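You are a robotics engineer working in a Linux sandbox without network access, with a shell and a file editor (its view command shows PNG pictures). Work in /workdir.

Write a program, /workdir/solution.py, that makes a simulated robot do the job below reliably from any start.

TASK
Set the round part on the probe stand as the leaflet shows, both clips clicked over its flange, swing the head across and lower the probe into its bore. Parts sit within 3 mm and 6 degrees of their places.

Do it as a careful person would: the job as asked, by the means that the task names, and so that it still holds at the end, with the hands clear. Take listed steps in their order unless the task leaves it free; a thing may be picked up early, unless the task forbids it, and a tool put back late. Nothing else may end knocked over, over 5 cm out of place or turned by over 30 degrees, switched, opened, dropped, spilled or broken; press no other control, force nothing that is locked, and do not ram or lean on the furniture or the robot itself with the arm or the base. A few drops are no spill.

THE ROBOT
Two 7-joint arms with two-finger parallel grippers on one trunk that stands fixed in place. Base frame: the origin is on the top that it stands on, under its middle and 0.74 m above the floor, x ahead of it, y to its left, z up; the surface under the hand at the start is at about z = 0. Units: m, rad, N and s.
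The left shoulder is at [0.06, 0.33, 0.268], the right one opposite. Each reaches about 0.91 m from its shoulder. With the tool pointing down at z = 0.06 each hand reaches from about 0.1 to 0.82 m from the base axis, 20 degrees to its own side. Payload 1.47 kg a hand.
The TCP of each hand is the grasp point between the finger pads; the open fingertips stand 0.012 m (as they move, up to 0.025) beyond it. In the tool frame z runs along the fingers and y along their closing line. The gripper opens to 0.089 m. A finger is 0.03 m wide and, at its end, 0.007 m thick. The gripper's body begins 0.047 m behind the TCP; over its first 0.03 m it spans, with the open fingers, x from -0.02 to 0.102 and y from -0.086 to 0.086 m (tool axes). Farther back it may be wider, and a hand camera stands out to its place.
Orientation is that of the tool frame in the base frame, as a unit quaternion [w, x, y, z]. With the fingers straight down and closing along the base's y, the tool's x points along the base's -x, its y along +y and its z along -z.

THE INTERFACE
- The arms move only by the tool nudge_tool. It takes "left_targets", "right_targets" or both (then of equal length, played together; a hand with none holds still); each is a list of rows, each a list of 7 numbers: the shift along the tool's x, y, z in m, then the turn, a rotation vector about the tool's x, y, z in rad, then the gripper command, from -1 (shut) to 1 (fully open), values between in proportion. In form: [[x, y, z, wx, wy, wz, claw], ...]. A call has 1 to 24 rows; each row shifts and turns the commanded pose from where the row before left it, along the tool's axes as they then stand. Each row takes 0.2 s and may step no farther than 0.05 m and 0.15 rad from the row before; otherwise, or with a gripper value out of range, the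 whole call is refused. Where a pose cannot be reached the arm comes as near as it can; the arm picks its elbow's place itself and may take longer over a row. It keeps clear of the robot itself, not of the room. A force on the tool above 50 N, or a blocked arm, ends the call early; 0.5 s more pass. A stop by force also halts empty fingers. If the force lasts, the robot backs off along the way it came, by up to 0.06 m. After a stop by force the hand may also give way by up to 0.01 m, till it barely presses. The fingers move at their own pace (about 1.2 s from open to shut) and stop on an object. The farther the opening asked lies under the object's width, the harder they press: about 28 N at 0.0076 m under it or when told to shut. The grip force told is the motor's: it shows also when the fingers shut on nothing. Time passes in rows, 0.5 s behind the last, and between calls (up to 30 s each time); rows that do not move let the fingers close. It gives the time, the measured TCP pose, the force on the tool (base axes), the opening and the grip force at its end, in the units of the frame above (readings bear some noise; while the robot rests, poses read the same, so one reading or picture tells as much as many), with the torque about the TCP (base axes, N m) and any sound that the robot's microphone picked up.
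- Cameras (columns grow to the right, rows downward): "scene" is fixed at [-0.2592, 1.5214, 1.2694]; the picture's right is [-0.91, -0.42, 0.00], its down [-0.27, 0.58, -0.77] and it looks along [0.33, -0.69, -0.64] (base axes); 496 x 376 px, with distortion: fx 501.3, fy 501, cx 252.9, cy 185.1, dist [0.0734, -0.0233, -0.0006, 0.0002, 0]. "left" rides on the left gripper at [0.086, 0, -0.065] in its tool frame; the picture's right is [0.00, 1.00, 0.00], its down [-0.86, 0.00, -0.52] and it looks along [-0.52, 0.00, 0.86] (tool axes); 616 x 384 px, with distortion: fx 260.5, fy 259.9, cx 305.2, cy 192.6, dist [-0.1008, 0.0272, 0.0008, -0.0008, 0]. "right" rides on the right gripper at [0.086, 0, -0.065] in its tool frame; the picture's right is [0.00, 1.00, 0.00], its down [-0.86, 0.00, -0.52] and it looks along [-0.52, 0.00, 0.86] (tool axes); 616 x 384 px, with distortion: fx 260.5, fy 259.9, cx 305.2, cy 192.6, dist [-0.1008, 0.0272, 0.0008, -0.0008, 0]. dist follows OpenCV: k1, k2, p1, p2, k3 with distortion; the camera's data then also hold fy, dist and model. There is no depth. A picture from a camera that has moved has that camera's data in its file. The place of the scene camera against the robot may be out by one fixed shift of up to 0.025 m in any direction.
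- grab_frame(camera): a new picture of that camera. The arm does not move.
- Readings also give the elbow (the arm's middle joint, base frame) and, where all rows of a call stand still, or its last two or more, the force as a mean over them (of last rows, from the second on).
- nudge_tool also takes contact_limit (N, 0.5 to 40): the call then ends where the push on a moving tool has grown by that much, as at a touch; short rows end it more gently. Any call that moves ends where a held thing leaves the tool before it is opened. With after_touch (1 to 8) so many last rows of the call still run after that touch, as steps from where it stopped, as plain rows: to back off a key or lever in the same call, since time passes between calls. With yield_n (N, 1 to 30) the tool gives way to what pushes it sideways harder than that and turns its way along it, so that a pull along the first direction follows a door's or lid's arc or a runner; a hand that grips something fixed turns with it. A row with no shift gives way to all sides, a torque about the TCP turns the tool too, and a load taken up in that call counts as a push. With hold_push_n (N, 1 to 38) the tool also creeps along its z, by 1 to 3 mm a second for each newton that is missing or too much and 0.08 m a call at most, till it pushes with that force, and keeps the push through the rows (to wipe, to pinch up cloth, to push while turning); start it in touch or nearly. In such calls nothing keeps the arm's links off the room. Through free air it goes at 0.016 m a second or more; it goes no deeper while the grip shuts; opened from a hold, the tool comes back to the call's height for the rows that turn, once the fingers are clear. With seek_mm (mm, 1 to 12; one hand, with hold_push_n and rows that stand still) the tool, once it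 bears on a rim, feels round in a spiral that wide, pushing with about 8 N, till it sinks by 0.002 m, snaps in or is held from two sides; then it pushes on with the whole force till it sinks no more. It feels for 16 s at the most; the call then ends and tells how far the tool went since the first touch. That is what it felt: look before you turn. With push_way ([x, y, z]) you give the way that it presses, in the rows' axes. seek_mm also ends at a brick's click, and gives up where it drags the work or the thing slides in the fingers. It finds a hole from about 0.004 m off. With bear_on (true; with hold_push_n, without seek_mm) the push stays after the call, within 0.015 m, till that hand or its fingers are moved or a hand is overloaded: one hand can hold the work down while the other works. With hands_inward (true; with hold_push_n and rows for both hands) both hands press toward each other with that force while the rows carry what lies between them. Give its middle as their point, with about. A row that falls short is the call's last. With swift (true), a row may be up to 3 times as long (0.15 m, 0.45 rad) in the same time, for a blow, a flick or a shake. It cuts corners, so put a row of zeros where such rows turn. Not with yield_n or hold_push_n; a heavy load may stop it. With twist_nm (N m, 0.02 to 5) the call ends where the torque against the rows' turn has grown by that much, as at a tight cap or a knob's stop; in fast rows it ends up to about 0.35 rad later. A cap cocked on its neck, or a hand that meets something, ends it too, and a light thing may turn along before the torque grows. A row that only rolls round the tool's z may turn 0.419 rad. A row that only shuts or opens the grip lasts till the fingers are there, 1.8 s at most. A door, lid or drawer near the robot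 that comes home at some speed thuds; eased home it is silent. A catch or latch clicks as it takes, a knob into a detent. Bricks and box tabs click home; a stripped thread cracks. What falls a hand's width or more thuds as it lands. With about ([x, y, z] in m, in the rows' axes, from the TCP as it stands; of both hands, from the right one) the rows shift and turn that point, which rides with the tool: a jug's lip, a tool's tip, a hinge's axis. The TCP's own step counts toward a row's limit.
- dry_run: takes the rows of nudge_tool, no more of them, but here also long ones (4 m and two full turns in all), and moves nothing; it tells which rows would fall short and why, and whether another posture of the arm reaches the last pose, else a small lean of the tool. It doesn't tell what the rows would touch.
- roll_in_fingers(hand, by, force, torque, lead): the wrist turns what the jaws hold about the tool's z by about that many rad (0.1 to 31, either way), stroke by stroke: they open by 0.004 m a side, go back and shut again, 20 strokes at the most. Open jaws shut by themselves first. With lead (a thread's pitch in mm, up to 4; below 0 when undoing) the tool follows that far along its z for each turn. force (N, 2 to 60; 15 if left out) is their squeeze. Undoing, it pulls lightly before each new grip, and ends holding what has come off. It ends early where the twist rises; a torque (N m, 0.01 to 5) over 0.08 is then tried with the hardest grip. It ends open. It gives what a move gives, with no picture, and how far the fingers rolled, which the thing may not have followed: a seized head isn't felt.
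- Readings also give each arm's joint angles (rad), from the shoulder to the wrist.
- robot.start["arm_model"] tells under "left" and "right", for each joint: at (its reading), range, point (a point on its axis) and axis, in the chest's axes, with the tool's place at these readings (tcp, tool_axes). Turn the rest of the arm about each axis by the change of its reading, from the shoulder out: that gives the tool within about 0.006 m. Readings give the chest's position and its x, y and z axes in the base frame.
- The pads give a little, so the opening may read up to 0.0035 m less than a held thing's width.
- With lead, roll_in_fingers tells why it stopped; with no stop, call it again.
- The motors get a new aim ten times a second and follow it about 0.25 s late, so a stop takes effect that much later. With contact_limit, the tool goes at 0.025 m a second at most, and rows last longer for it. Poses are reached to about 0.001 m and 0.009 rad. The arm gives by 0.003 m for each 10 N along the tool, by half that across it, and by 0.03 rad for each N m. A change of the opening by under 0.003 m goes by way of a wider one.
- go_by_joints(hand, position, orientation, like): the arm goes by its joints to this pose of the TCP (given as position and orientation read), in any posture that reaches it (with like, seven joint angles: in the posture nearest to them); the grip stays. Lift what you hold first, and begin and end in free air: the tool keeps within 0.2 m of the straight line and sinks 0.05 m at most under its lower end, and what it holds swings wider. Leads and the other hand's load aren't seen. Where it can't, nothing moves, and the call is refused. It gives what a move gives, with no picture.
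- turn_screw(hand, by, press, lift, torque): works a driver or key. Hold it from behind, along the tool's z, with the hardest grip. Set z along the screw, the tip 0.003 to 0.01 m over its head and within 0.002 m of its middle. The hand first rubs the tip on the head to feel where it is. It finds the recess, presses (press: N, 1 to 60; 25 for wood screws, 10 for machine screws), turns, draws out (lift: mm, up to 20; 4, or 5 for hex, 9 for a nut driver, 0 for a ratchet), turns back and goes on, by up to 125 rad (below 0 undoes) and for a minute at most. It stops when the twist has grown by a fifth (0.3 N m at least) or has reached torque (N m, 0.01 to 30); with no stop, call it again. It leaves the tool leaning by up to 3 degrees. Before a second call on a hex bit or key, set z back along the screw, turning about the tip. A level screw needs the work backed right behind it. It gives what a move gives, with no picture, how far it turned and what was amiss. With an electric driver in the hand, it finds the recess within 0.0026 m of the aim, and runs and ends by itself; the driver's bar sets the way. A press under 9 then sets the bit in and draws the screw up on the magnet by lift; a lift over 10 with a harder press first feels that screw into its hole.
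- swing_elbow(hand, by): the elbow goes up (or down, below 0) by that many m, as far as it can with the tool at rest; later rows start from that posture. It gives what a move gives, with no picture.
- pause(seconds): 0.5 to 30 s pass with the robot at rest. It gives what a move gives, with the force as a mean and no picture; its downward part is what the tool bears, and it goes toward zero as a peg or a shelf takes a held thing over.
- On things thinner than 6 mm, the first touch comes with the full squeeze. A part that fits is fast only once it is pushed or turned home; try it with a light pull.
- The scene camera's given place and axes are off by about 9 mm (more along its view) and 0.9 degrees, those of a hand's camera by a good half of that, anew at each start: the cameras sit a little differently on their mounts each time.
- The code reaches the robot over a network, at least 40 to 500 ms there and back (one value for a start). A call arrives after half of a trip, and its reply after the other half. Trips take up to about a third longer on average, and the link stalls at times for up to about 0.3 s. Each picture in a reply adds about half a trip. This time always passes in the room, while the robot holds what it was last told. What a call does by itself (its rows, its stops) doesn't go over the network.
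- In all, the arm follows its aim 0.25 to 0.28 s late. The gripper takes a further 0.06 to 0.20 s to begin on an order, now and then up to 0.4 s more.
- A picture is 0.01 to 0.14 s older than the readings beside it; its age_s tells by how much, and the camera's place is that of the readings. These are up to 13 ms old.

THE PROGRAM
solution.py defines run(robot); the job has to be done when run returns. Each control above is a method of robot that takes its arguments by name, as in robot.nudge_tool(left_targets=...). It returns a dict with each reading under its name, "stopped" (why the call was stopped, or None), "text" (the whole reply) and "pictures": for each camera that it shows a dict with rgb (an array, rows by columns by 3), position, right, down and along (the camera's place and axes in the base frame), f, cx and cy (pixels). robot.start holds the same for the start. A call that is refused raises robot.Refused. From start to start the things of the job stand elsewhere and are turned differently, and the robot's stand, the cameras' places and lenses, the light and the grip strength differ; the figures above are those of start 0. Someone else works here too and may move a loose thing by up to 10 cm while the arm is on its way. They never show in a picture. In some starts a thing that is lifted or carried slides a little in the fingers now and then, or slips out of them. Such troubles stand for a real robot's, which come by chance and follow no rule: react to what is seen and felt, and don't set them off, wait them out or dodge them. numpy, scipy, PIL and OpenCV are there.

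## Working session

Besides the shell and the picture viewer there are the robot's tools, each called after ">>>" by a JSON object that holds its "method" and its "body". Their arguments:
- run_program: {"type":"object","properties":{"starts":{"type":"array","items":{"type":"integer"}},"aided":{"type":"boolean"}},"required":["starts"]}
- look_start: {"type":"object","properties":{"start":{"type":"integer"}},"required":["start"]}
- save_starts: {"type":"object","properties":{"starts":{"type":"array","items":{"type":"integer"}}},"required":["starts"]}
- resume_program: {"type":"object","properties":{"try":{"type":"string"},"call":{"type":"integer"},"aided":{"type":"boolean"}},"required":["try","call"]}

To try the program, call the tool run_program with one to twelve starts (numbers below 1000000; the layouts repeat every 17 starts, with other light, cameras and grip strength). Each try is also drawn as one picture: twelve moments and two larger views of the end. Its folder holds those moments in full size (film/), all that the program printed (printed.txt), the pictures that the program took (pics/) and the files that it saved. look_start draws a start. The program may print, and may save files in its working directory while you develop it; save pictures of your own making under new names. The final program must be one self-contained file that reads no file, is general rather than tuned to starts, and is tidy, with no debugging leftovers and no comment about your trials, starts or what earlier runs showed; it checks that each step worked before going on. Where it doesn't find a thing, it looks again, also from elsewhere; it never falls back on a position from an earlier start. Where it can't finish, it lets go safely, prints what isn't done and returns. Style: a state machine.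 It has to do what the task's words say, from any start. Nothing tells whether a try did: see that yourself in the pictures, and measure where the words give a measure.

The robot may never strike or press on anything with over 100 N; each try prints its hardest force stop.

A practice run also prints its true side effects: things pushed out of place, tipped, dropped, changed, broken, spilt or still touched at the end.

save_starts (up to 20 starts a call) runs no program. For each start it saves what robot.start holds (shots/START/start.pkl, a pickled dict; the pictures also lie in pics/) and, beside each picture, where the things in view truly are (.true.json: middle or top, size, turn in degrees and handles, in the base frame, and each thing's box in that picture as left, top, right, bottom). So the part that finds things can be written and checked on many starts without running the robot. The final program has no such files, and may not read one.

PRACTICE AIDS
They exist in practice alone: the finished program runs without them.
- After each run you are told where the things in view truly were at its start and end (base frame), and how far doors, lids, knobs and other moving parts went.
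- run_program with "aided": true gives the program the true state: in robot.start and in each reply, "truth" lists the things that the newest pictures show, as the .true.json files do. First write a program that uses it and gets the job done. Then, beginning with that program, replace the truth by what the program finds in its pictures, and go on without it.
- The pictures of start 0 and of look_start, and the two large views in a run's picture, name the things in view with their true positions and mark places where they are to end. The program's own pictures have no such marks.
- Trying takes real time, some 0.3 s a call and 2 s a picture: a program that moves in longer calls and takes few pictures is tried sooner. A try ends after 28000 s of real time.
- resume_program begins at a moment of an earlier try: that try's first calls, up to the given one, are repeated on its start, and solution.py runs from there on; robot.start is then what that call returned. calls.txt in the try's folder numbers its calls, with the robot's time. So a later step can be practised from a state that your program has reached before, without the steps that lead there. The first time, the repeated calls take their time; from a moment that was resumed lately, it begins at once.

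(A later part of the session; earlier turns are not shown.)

```bash
cd /workdir && ls && wc -l src/*.py dev/*.py && cat mk.sh lg && cat src/j_job.py
```

```text
__pycache__
dev
lay
lg
mk.sh
pics
runs
shots
solution.py
src
start0
t.py
   167 src/a_geom.py
   129 src/b_arm.py
   155 src/c_things.py
    92 src/d_world.py
   247 src/e_motion.py
   318 src/f_vision.py
    58 src/g_lookout.py
   282 src/h_grasp.py
   160 src/i_fitter.py
   303 src/j_job.py
    57 dev/ba.py
    31 dev/bench.py
     9 dev/bench0.py
    26 dev/collect1.py
    34 dev/collect2.py
    13 dev/crop.py
    37 dev/dbg.py
    30 dev/hook.py
    38 dev/kin0.py
    88 dev/lib0.py
    34 dev/load.py
    23 dev/maps.py
    18 dev/meas.py
    17 dev/mklay.py
    16 dev/mos.py
    25 dev/off.py
    12 dev/phys1.py
    43 dev/physlib.py
    51 dev/plan0.py
    30 dev/plan1.py
    19 dev/recal.py
     5 dev/show.py
    56 dev/trace.py
    13 dev/truths.py
    19 dev/view.py
    24 dev/why.py
    16 dev/x.py
  2695 total
#!/bin/bash
cd /workdir; cat src/*.py $(for f in "$@"; do echo dev/$f.py; done) > solution.py; python -m py_compile solution.py && wc -l solution.py
#!/bin/bash
# compact log: lg run [from] [to]
sed 's/stopped in row . (left hand): it sank and bears again, or is held from two sides; the commanded pose is now the measured one/SANK/; s/.push_way.: \[[^]]*\]//; s/go_by_joints/go/; s/.contact_limit.: /lim/; s/the left tool went since the first touch/went/; s/  */ /g' /workdir/runs/$1*/log.txt | awk -v a=${2:-0} -v b=${3:-99999} '$1+0>0{c=$1+0} c>=a&&c<=b' | cut -c1-${W:-260}


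# ---------------------------------------------------------------- the job

class Job:
    """The state machine: each state is a method that returns the next one."""

    LOOSE = (GLASS, PIN, PART, CLIP)
    PATIENCE = 10           # setbacks that one step may take

    def __init__(self, robot):
        self.arm, self.other_arm = Arm(robot, "left"), Arm(robot, "right")
        self.world = World(self.arm.kinematics.base)
        self.pilot = Pilot(self.arm, self.world)
        self.lookout = Lookout(robot, self.pilot)
        self.fitter = Fitter(self.pilot, self.lookout)
        self.stand = self.head = None
        self.seats, self.setbacks, self.searches, self.is_done = [], 0, 0, False
        self.seat = self.target = self.transfer = self.origin = self.last_seen = None

    def run(self, state=None):
        state = state or self.get_ready
        while state:
            try:
                state = self.step(state)
            except Setback as setback:
                print(f"setback: {setback}")
                self.setbacks += 1
                state = self.recover if self.setbacks < self.PATIENCE + 4 else None
        self.report()

    def step(self, state):
        return state()

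    def report(self):
        if self.is_done:
            print("done: the part is clipped to the stand and the probe is in its bore")
            return
        left = [f"setting {seat.name}" for seat in self.seats if not seat.thing] if self.seats else ["finding the stand"]
        print("not done: " + ", ".join(left + ["swinging the head across and lowering the probe"]))

    # ------------------------------------------------------------ what is known

    def loose(self, kind):
        seated = [seat.thing for seat in self.seats]
        return [thing for thing in self.world.things if thing.kind is kind and thing not in seated]

    def head_pose(self, angle, lowered=0.0):
        return self.stand.pose @ COLUMN @ turn(2, angle) @ shift(0, 0, -lowered)

    def head_state(self):
        """How far the head is swung, and how far lowered."""
        state = difference(self.head_pose(0), self.head.pose)
        return state[5], -state[2]

    def take_stock(self, pictures, centre, radius, kinds=LOOSE):
        """Bring the known things up to date with what new pictures show within a circle; returns those seen."""
        seen = []
        for kind in kinds:
            seated = [seat.thing for seat in self.seats if seat.thing and seat.kind is kind]
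            if len(seated) == kind.count:
                continue
            found = [thing for thing in find(kind, pictures, centre, radius, kind.count)
                     if not any(thing.overlaps(other) for other in seated)]
            kept = []
            for old in self.loose(kind):
                self.world.things.remove(old)
                same = [thing for thing in found if length(thing.middle - old.middle) < 0.02]
                if same:
                    same[0].troubles = old.troubles
                elif not is_gone(old, pictures):
                    kept.append(old)
            self.world.things += sorted(found + kept, key=lambda t: -t.quality)[:kind.count - len(seated)]
            seen += found
        self.world.update_clutter(pictures)
        return [thing for thing in seen if thing in self.world.things]

    # ------------------------------------------------------------ states: looking

    def get_ready(self):
        """Raise both hands and park the one that is not needed."""
        for arm in (self.other_arm, self.arm):
            arm.slide(shift(0, 0, 0.38 - arm.pose[2, 3]) @ arm.pose, 0.045)
        kinematics = self.other_arm.kinematics
        options = kinematics.postures(shift(0.25, -0.62, 0.4) @ turn(2, 1.5) @ turn(1, np.pi))
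        costs = 0.1 * np.abs(options - self.other_arm.joints).sum(1) - 3 * kinematics.frames(options)[:, 2, 2, 3]
        self.other_arm.jump(options[costs.argmin()])
        return self.find_stand

    def find_stand(self):
        """Look over the table from above, then round the stage, which also shows how the camera sits on its mount."""
        far = [self.lookout.look(np.array([[x, y, 0.3]]), 0.14, lean=0, yaw=0)
               for x, y in ((0.14, 0.72), (0.25, 0.48), (0.16, 0.12), (0.4, 0.2))]
        self.lookout.camera.learn_table(far)
        found = find(STAND, far, np.array([0.25, 0.4, 0]), 0.5)
        if not found:
            raise Setback("the stand is not to be seen")
        stand = found[0]
        head = Thing(HEAD, stand.pose @ COLUMN)
        self.world.things[2:] = [stand, head]
        self.world.update_clutter(far)
        near = self.lookout.look_round(apply(stand.pose, rings((45, 42, 6))), 4, 0.19)
        stand.pose = calibrated(stand.pose, near, far)
        head.pose = stand.pose @ COLUMN
        self.stand, self.head, self.seats = stand, head, leaflet(stand.pose)
        self.world.clutter = Clutter()
        self.world.update_clutter(far + near)
        pictures = far + near + [
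            self.lookout.look(apply(stand.pose, lattice([80, 150], [100, 160], [10])), 0.28, lean=45 * DEG),
            self.lookout.look(apply(stand.pose, lattice([80, 170], [-90, -200], [10])), 0.3, lean=20 * DEG)]
        self.take_stock(pictures, apply(stand.pose, [0, -0.08, 0]), 0.36, (HOLDER, *self.LOOSE))
        return self.choose

    def choose(self):
        """The leaflet's next step, and a thing for it; one that lies in the seat already comes first."""
        self.seat = next((seat for seat in self.seats if seat.thing is None), None)
        if self.seat is None:
            return self.swing
        things = self.loose(self.seat.kind)
        if not things:
            return self.search
        self.target = min(things, key=lambda thing: thing.troubles - 0.5 * thing.is_upright - 0.3 * thing.quality
                          - 20 * (length(thing.middle - self.seat.pose[:3, 3]) < 0.035))
        return self.inspect if self.target.is_upright else self.inspect_holder

    def search(self):
        """Look for a missing thing where it was last seen, then all round the stand."""
        centre, pictures = apply(self.stand.pose, [0, -0.08, 0]), []
        if self.searches == 0 and self.last_seen is not None:
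            centre = self.last_seen * [1, 1, 0]
            pictures = self.lookout.look_round(centre + rings((70, 10, 6)), 3, 0.26)
        else:
            for spot in apply(self.stand.pose @ turn(2, self.searches), rings((160, 10, 5))):
                with contextlib.suppress(NoWay):
                    pictures += self.lookout.look_round(spot + rings((70, 0, 6)), 2, 0.3)
        self.searches += 1
        self.take_stock(pictures, centre, 0.2 if len(pictures) <= 3 else 0.46)
        if not self.loose(self.seat.kind):
            raise Setback(f"no {self.seat.kind.name} is to be seen")
        return self.choose

    def inspect_holder(self):
        """A thing that lies may have to be stood up in the holder, so its holes must be known well."""
        for holder in self.loose(HOLDER):
            pictures = self.lookout.look_round(apply(holder.pose, rings((45, 20, 6))), 3, 0.2, without=[holder])
            seen = rated(HOLDER, fit(HOLDER, holder.pose, pictures, (8, 5), np.diag([4 * MM, 4 * MM, 0, 0, 0, 4 * DEG])), pictures)
            if seen.quality > 0.4:
                holder.pose = seen.pose
            else:
                self.take_stock(pictures, holder.middle, 0.14, (HOLDER,))
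        return self.inspect

    def inspect(self):
        """Close-ups of the chosen thing and its neighbours."""
        thing, pictures = self.target, []
        self.last_seen = thing.middle
        thing.troubles += 1
        for count in (3, 2):
            points = apply(thing.pose, thing.kind.shape.core[::3])
            pictures += self.lookout.look_round(points, count, without=[thing], earlier=pictures)
            seen = [other for other in self.take_stock(pictures, thing.middle, 0.07) if other.kind is thing.kind]
            if seen:
                thing = self.target = min(seen, key=lambda other: length(other.middle - thing.middle))
                if thing.quality > 0.5 and length(thing.middle - points.mean(0)) < 0.035:
                    return self.plan
            elif thing not in self.world.things:
                break
        if seen and thing.quality > 0.35:
            return self.plan
        self.world.things = self.world.altered([thing]).things
        self.searches = 0
        raise Setback(f"the {thing.kind.name} is not where it was")

    # ------------------------------------------------------------ states: setting a thing

    def transfer_with(self, head_pose):
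        """The best move for the chosen thing; one that is not yet due is only taken out of the way."""
        thing, pilot = self.target, Pilot(self.arm, self.world.altered([self.head], [Thing(HEAD, head_pose)]))
        seat = next(seat for seat in self.seats if seat.kind is thing.kind and not seat.thing)
        pilot.random = self.pilot.random
        for play in (4 * MM, 2.5 * MM):
            planner = Planner(pilot, thing, seat, play, whim=0.2 * self.setbacks)
            transfer = planner.best() if seat is self.seat else planner.detour()
            if transfer:
                return transfer
        return None

    def plan(self):
        """Find a hold that gets the thing on; failing that, make room for the fingers."""
        thing, self.transfer = self.target, self.transfer_with(self.head.pose)
        if self.transfer:
            return self.pick
        is_parked = self.head_state()[0] < ASIDE / 2
        if length((thing.middle - apply(self.head.pose, KNOB.at))[:2]) < 0.14 or not is_parked:
            if self.transfer_with(self.head_pose(ASIDE if is_parked else PARKED)):
                self.setbacks += 1
                self.turn_head(ASIDE if is_parked else PARKED)
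                return self.inspect
        neighbours = [other for kind in self.LOOSE for other in self.loose(kind)
                      if other is not thing and length(other.middle - thing.middle) < 0.08]
        if neighbours and self.setbacks < self.PATIENCE:
            self.setbacks += 1
            self.target = min(neighbours, key=lambda other: length(other.middle - thing.middle) + 0.03 * other.troubles)
            return self.inspect
        raise Setback(f"the fingers cannot get at the {thing.kind.name}")

    def pick(self):
        thing = self.target
        height = apply(thing.pose, thing.kind.shape.vertices)[:, 2].min()
        self.origin = Seat("its place", thing.kind, thing.pose, PEG_LENGTH * (thing.is_upright and height > 4 * MM), any_spin=False)
        self.fitter.pick(thing, self.transfer.pick)
        return self.put

    def put(self):
        goal = self.transfer.goal
        self.last_seen = goal.pose[:3, 3]
        self.fitter.put(goal, self.transfer.put)
        if goal is self.seat:
            return self.check
        self.setbacks += 0.5
        return self.inspect if self.target.kind is self.seat.kind and self.setbacks < self.PATIENCE else self.recover

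    def check(self):
        """See that the thing sits as the leaflet shows."""
        thing, seat, pictures = self.target, self.seat, []
        for count in (3, 2):
            pictures += self.lookout.look_round(apply(seat.pose, seat.kind.shape.core[::3]), count, without=[thing], earlier=pictures)
            seen = rated(seat.kind, seat.pose, pictures)
            self.seen = seen
            if seen.quality > 0.4 and seat.is_met_by(seen.pose):
                thing.pose, seat.thing, self.setbacks, self.searches = seat.pose, thing, 0, 0
                return self.choose if self.head_state()[0] < ASIDE / 2 else self.park
        if seen.quality > 0.35:
            thing.pose = seen.pose
        raise Setback(f"{seat.name} does not sit as it should")

    # ------------------------------------------------------------ states: the head

    def see_head(self):
        knob = apply(self.head.pose, KNOB.vertices[32::8])
        seen = find_head(self.head_pose(0), self.lookout.look_round(knob, 2, 0.2, without=[self.head]))
        self.seen = seen
        if seen.quality < 0.4:
            raise Setback("the head is not to be made out")
        self.head.pose = seen.pose

    def turn_head(self, angle):
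        """Swing the head by its knob; at either end it is led against its stop."""
        self.see_head()
        start, lowered = self.head_state()
        beyond = {PARKED: -0.5 * DEG, ACROSS: 1.5 * DEG}.get(angle, 0)
        self.fitter.move_head(self.head, np.array([self.head_pose(a, lowered) for a in np.linspace(start, angle + beyond, 25)]))
        if abs(self.head_state()[0] - angle) > 3 * DEG:
            raise Setback("the head does not swing all the way")

    def park(self):
        self.turn_head(PARKED)
        return self.choose

    def swing(self):
        if abs(self.head_state()[0] - ACROSS) > 1.5 * DEG:
            self.turn_head(ACROSS)
        return self.lower

    def lower(self):
        """Push the head down the column to its stop, which brings the probe into the bore."""
        self.see_head()
        angle, lowered = self.head_state()
        if abs(angle - ACROSS) > 2 * DEG:
            raise Setback("the probe is not over the bore")
        self.head.pose = self.head_pose(ACROSS, lowered)
        self.fitter.move_head(self.head, np.array([self.head_pose(ACROSS, z) for z in np.linspace(lowered, STROKE + 4 * MM, 25)]))
        return self.finish

    def finish(self):
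        """With the hand clear, see that the head has stayed across and down."""
        self.see_head()
        angle, lowered = self.head_state()
        if abs(angle - ACROSS) > 2 * DEG or lowered < STROKE - 4 * MM:
            raise Setback("the head is not across and down")
        self.is_done = True
        return None

    # ------------------------------------------------------------ states: after a setback

    def recover(self):
        """Get the hand empty and clear, and go on from what is then known."""
        fitter = self.fitter
        if fitter.thing and fitter.thing is not self.head and fitter.has_hold:
            if fitter.access:
                fitter.withdraw()
            fitter.put(self.origin, self.transfer.pick)
        elif fitter.access:
            fitter.let_go()
        elif fitter.thing:
            fitter.thing, self.searches = None, 0
        if self.setbacks >= self.PATIENCE:
            return None
        return self.choose if self.stand else self.find_stand


def run(robot):
    Job(robot).run()
```

```bash
cd /workdir && cat src/i_fitter.py && cat dev/hook.py dev/trace.py
```

```text
# ---------------------------------------------------------------- handling

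class Fitter:
    """Takes hold of things and puts them into seats, checking by sight, touch and sound."""

    TOUCH, PUSH, DRAG = 4.0, 8.0, 13.0      # forces: a first contact, pressing home, and the most for anything that slides

    def __init__(self, pilot, lookout):
        self.pilot, self.lookout, self.arm, self.world = pilot, lookout, pilot.arm, pilot.world
        self.thing = None       # what the fingers hold
        self.in_hand = None     # its pose in the tool's frame
        self.as_seen = None     # that pose as the hand camera makes it out
        self.access = None      # how the hand came to where it works now
        self.width = 0.0

    @property
    def held_pose(self):
        return self.arm.pose @ self.in_hand

    @property
    def has_hold(self):
        return -4 * MM < self.arm.gap - self.width < 2 * MM

    def check_hold(self):
        if not self.has_hold:
            raise Setback(f"the {self.thing.kind.name} has left the fingers")

    def loaded_hand(self):
        """The hand with what it holds, as spheres."""
        shape = self.thing.kind.shape
        return np.vstack([hand_spheres(self.arm.gap), np.insert(apply(self.in_hand, shape.core[::2]), 3, 0.4 * shape.reach, 1)])

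    def take(self, thing, access):
        """Close the fingers on a thing."""
        self.arm.grip(access.opening)
        self.pilot.travel(access.joints, hand_spheres(access.opening))
        if is_gone(thing, [self.lookout.snap()]):
            raise Setback(f"the {thing.kind.name} has been moved")
        self.access, self.width = access, access.width
        self.arm.slide(access.grip, 0.01, contact_limit=self.TOUCH)
        if length(self.arm.pose[:3, 3] - access.grip[:3, 3]) > 2.5 * MM:
            raise Setback(f"the fingers touched something on their way to the {thing.kind.name}")
        self.arm.grip(0)
        if not self.has_hold:
            raise Setback(f"the fingers did not close on the {thing.kind.name}")
        self.thing, self.in_hand = thing, inverse(access.hold)
        self.in_hand[[0, 2], 3] += difference(self.arm.pose, access.grip)[[0, 2]]

    def withdraw(self):
        """Leave the place of the last grip the way the hand came."""
        lift, done = self.access.lift, self.arm.aim[:3, 3] - self.access.grip[:3, 3]
        if not self.arm.slide(shift(lift * max(1 - done @ lift / (lift @ lift), 0)) @ self.arm.aim, contact_limit=self.DRAG):
            raise Setback("the hand is caught")
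        self.access = None

    def let_go(self):
        """Open the fingers where they are and leave."""
        self.arm.grip(self.access.opening)
        self.thing = None
        self.withdraw()

    def pick(self, thing, access):
        self.take(thing, access)
        self.as_seen = self.see_load(self.in_hand)
        self.world.things.remove(thing)
        self.withdraw()
        self.check_hold()

    def see_load(self, guess):
        """The held thing's pose in the tool's frame, by the hand camera; it may have slid far from the guess."""
        kind, picture, (x, y, z) = self.thing.kind, self.lookout.snap(), guess[:3, :3]
        play = block_diag(np.array([x * 3 * MM, y * 0.4 * MM, z * 3 * MM]), np.array([x * 0.5 * DEG, y * 8 * DEG, 0 * z]))
        near, far = (fit(kind, self.arm.pose @ guess, [picture], reaches, play) for reaches in ((3, 2, 1.5), (10, 6, 4, 3, 2, 1.5)))
        return inverse(self.arm.pose) @ (far if picture.support(kind, far) > picture.support(kind, near) + 0.1 else near)

    def has_slid(self):
        """Look whether the thing sits in the fingers as it did, and take note if it does not."""
        seen, core = self.see_load(self.as_seen), self.thing.kind.shape.core
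        if length(apply(seen, core) - apply(self.as_seen, core)).max() < 2 * MM:
            return False
        self.in_hand, self.as_seen = seen @ inverse(self.as_seen) @ self.in_hand, seen
        return True

    def access_with_load(self, seat):
        poses = turn(2, SPINS if seat.any_spin else [0])[:, None] @ inverse(self.in_hand)
        return accesses_to(seat, self.pilot, self.world, Holds(seat.kind, self.width, poses, np.zeros(1), np.zeros(1))).best()

    def carry(self, seat, planned):
        """Bring the held thing over its seat: as planned, if it has not slid on the way."""
        access = replace(planned, grip=planned.grip @ inverse(planned.hold) @ inverse(self.in_hand))
        if length(difference(access.grip, planned.grip)[3:]) > 2 * DEG:
            access = self.access_with_load(seat)
        for _ in range(4):
            if access is None:
                break
            self.pilot.travel(access.joints, self.loaded_hand())
            self.check_hold()
            if not self.has_slid():
                return access
            access = self.access_with_load(seat)
        raise NoWay(f"the hand cannot bring the {seat.kind.name} to its place")

    def put(self, seat, planned):
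        """Set the held thing into a seat and let go of it."""
        self.access = self.carry(seat, planned)
        grip, lift = self.access.grip, self.access.lift
        drop = (grip @ self.in_hand)[2, 3] - seat.pose[2, 3]
        self.arm.slide(shift(lift * (seat.depth - drop + 4 * MM) / lift[2]) @ grip, contact_limit=self.TOUCH)
        self.arm.slide(shift(0, 0, 0 if drop > MM else -2.5 * MM) @ grip, 0.004, contact_limit=self.TOUCH)
        self.check_hold()
        if seat.depth:
            self.work_in(seat)
        if seat.clicks:
            self.click_home()
        thing, pose = self.thing, self.held_pose
        thing.pose = shift(0, 0, seat.pose[2, 3] - pose[2, 3]) @ pose
        self.world.things.append(thing)
        self.let_go()

    def work_in(self, seat):
        """A thing that stands on a rim is pressed, and then felt into its hole."""
        self.arm.sounds.clear()
        for force, options in ((6.0, {}), (self.PUSH, {"seek_mm": 5})):
            if self.arm.pose[2, 3] > self.access.grip[2, 3] + (4 if seat.clicks else 2) * MM:
                self.arm.press(force, **options)
        self.check_hold()
        if seat.kind.anchor and self.arm.pose[2, 3] > self.access.grip[2, 3] + 5 * MM:
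            raise Setback(f"the {seat.kind.name} does not go into its hole")

    def click_home(self):
        """Press the clip down until it holds against a light pull."""
        for force in (5.0, self.PUSH, 11.0):
            self.arm.press(force)
            if self.resists_pull():
                return
        raise Setback("the clip does not click home")

    def resists_pull(self):
        home, resists = self.arm.aim, False
        self.arm.sounds.clear()
        for rise in np.arange(0.4, 2.5, 0.4) * MM:
            self.arm.follow([shift(0, 0, rise) @ home] * 4)
            resists = self.arm.reading("mean force")[2] < -1.8
            if resists:
                break
        self.arm.follow([home] * 2)
        return resists and "pop" not in self.arm.sounds

    def move_head(self, head, way):
        """Take the head by its knob through some poses, or as far as it goes; tells whether a catch was heard."""
        self.take(head, knob_access(self.pilot, head, way[::4]))
        hold = inverse(head.pose) @ self.arm.pose
        self.arm.sounds.clear()
        self.arm.follow(way[1:] @ hold, contact_limit=self.DRAG)
        self.access = replace(self.access, grip=self.arm.pose)
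        head.pose = self.arm.pose @ inverse(hold)
        self.check_hold()
        self.let_go()


# ---- development hook
import pickle,time
np.set_printoptions(precision=3,suppress=True,linewidth=190)
DESC=1
def describe(t):
    R=t.pose[:3,:3]; return f"{t.kind.name} q{t.quality:.2f} mid {(t.middle*1e3).round(1)} tilt {np.arccos(R[2,2].clip(-1,1))/DEG:.1f} axis {heading(R[:,2])/DEG:.0f} x {heading(R[:,0])/DEG:.0f}/{np.arcsin(R[2,0].clip(-1,1))/DEG:.0f}"
class Proxy:
    def __init__(s,robot):
        s._r=robot; s.start=robot.start; s.state=robot.start; s.n=0; s.calls=0; s.log=open('log.txt','w'); s.truth=robot.start.get('truth')
    def __getattr__(s,name):
        f=getattr(s._r,name)
        if name=='Refused': return f
        def call(**kw):
            try: r=f(**kw); s.calls+=1
            except s._r.Refused as e: print(s.calls,name,'REFUSED',e,np.round(kw.get('like',0),2),file=s.log); raise
            if name=='grab_frame':
                p=dict(r['pictures'][kw['camera']]); p['rgb']=cv2.imencode('.png',p['rgb'][:,:,::-1])[1]; s.truth=r.get('truth')
                pickle.dump(dict(pic=p,state={k:v for k,v in s.state.items() if k not in('pictures','truth')},truth=r.get('truth')),open(f'v{s.n:03d}.pkl','wb')); print(f'{s.calls} PIC v{s.n:03d}',file=s.log); s.n+=1
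            elif 'left_position' in r:
                s.state=r; notes=[l for l in r['text'].split('\n') if l and not l.startswith(('t:','left_','right_','chest','left joints','right joints'))]
                if name=='go_by_joints' and kw['hand']=='left':
                    dq=np.abs(np.array(kw['like'])-r['left_joint angles']).max(); notes.append(np.round(r['left_joint angles'],1))
                    if dq>0.2: notes+=['POSTURE',np.round(kw['like'],1)]
                rows=kw.get('left_targets'); what=name if rows is None else f"nudge{len(rows)} {(np.sum(rows,0)[:3]*1e3).round(1)} c{rows[-1][6]:.2f} "+str({k:(np.round(v,2).tolist()) for k,v in kw.items() if k!='left_targets'} or '')
                print(s.calls,f"t{r['t']}",what,'->',(np.array(r['left_position'])*1e3).round(1),'F',r['left_contact_force'],'gap',round(r['left_finger_gap']*1e3,1),r['left_gripper_force'],*[n.replace('(left hand): the force on the tool changed by as much as was asked; the commanded pose now lies on the row\'s line, as far along as the tool got','touch') if isinstance(n,str) else n for n in notes],file=s.log)
            s.log.flush(); return r
        return call
    def note(s,*a): print('#',*[round(float(x),2) if isinstance(x,np.floating) else x for x in a],file=s.log); s.log.flush()

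KINDS={k.name:k for k in (STAND,HEAD,HOLDER,GLASS,PART,PIN,CLIP)}
MMDEG=np.array([1e3]*3+[1/DEG]*3)
lean=lambda a: round(np.arccos(-a.grip[2,2].clip(-1,1))/DEG)
_see=Fitter.see_load
def _see_load(s,guess):
    out=_see(s,guess); m=shift(s.thing.kind.shape.middle); d=out@m; g=guess@m
    s.lookout.robot.note('load',((d[:3,3]-g[:3,3])*1e3).round(1),(g[:3,:3]@difference(g,d)[3:]/DEG).round(1)); return out
Fitter.see_load=_see_load
_wi=Fitter.work_in
def _work_in(s,seat):
    h=lambda: round((s.arm.pose[2,3]-s.access.grip[2,3])*1e3,1); h0=h()
    try: _wi(s,seat)
    finally: s.lookout.robot.note('height',h0,'->',h(),'off',((s.arm.pose[:2,3]-s.access.grip[:2,3])*1e3).round(1))
Fitter.work_in=_work_in
class TracedJob(Job):
    def step(s,state):
        r=s.lookout.robot; t0=time.process_time(); name=state.__name__
        if name in('choose','inspect','plan','swing','lower','check') and s.stand and not s.fitter.thing: s.save(name)
        r.note('STATE',name,'call',r.calls); s.seen=None
        try: nxt=state()
        except Setback as e: r.note('SETBACK',e); raise
        finally:
            if s.seen and name=='check': m=shift(s.seat.kind.shape.middle); r.note('check',s.seat.name,round(s.seen.quality,2),(difference(s.seat.pose@m,s.seen.pose@m)*MMDEG).round(1))
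            elif s.seen: r.note('head',round(s.seen.quality,2),(difference(s.head_pose(0),s.seen.pose)*MMDEG).round(1)[[5,2]],'now',(np.array(s.head_state())*[1/DEG,1e3]).round(1))
            if time.process_time()-t0>15: r.note('cpu',round(time.process_time()-t0))
        if name in('find_stand','search'):
            r.note('cam',(difference(np.eye(4),s.lookout.camera.correction)*1e3).round(1),'stand',(s.stand.pose[:3,3]*1e3).round(1))
            for t in s.world.things[4:]: r.note('   ',describe(t))
        if name in('inspect',): r.note('   ',describe(s.target))
        if name=='inspect_holder': r.note('   ',*map(describe,s.loose(HOLDER)))
        if name=='plan' and s.transfer: t=s.transfer; r.note('plan',t.goal.name,(t.goal.pose[:2,3]*1e3).round(),round(t.cost,1),'lean',lean(t.pick),lean(t.put),'width',round(t.pick.width*1e3,1),'lift',(t.pick.lift*1e3).round(),'at',(inverse(t.pick.hold)[:3,3]*1e3).round(1))
        return nxt
    def save(s,name):
        c=s.lookout.camera; T=s.world.things; ix=lambda t:T.index(t) if t in T else None
        pickle.dump(dict(state=name,cam=(c.correction,c.gains,c.table_green),things=[(t.kind.name,t.pose,t.quality,t.troubles) for t in T[2:]],heights=s.world.clutter.heights.astype(np.float32),
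            seats=[ix(x.thing) for x in s.seats],target=ix(s.target),joints=s.arm.joints,opening=s.arm.opening,last_seen=s.last_seen,start=s.start),open(f's{s.lookout.robot.calls:03d}.pkl','wb'))
    def restore(s,d):
        c=s.lookout.camera; c.correction,c.gains,c.table_green=d['cam']; T=s.world.things
        T+=[Thing(KINDS[n],p,q,k) for n,p,q,k in d['things']]; s.world.clutter.heights=d['heights']; s.world.clutter.rebuild()
        s.stand,s.head=T[2:4]; s.seats=leaflet(s.stand.pose)
        for x,k in zip(s.seats,d['seats']): x.thing=T[k] if k else None
        s.target=T[d['target']] if d['target'] else None; s.seat=next((x for x in s.seats if not x.thing),None); s.arm.opening=d['opening']; s.last_seen=d['last_seen']
        return getattr(s,d['state'])
def begin(robot,resume=None):
    d=None
    if resume:
        d=pickle.load(open(f'/workdir/runs/{resume[0]}/s{resume[1]:03d}.pkl','rb'))
        robot.start={**d['start'],**{k:v for k,v in robot.start.items() if k!='pictures'}}
    p=Proxy(robot); job=TracedJob(p)
    job.start={k:v for k,v in robot.start.items() if k!='pictures'}; job.start['pictures']={'left':{**robot.start['pictures']['left'],'rgb':np.zeros(robot.start['pictures']['left']['rgb'].shape[:2]+(0,),np.uint8)}}
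    if d: p.calls=resume[1]
    return job,(job.restore(d) if d else None)
RESUME=None
def run(robot):
    t0=time.time(); job,state=begin(robot,RESUME); job.run(state); print('real',round(time.time()-t0),'cpu',round(time.process_time()),'seated',sum(x.thing is not None for x in job.seats))
```

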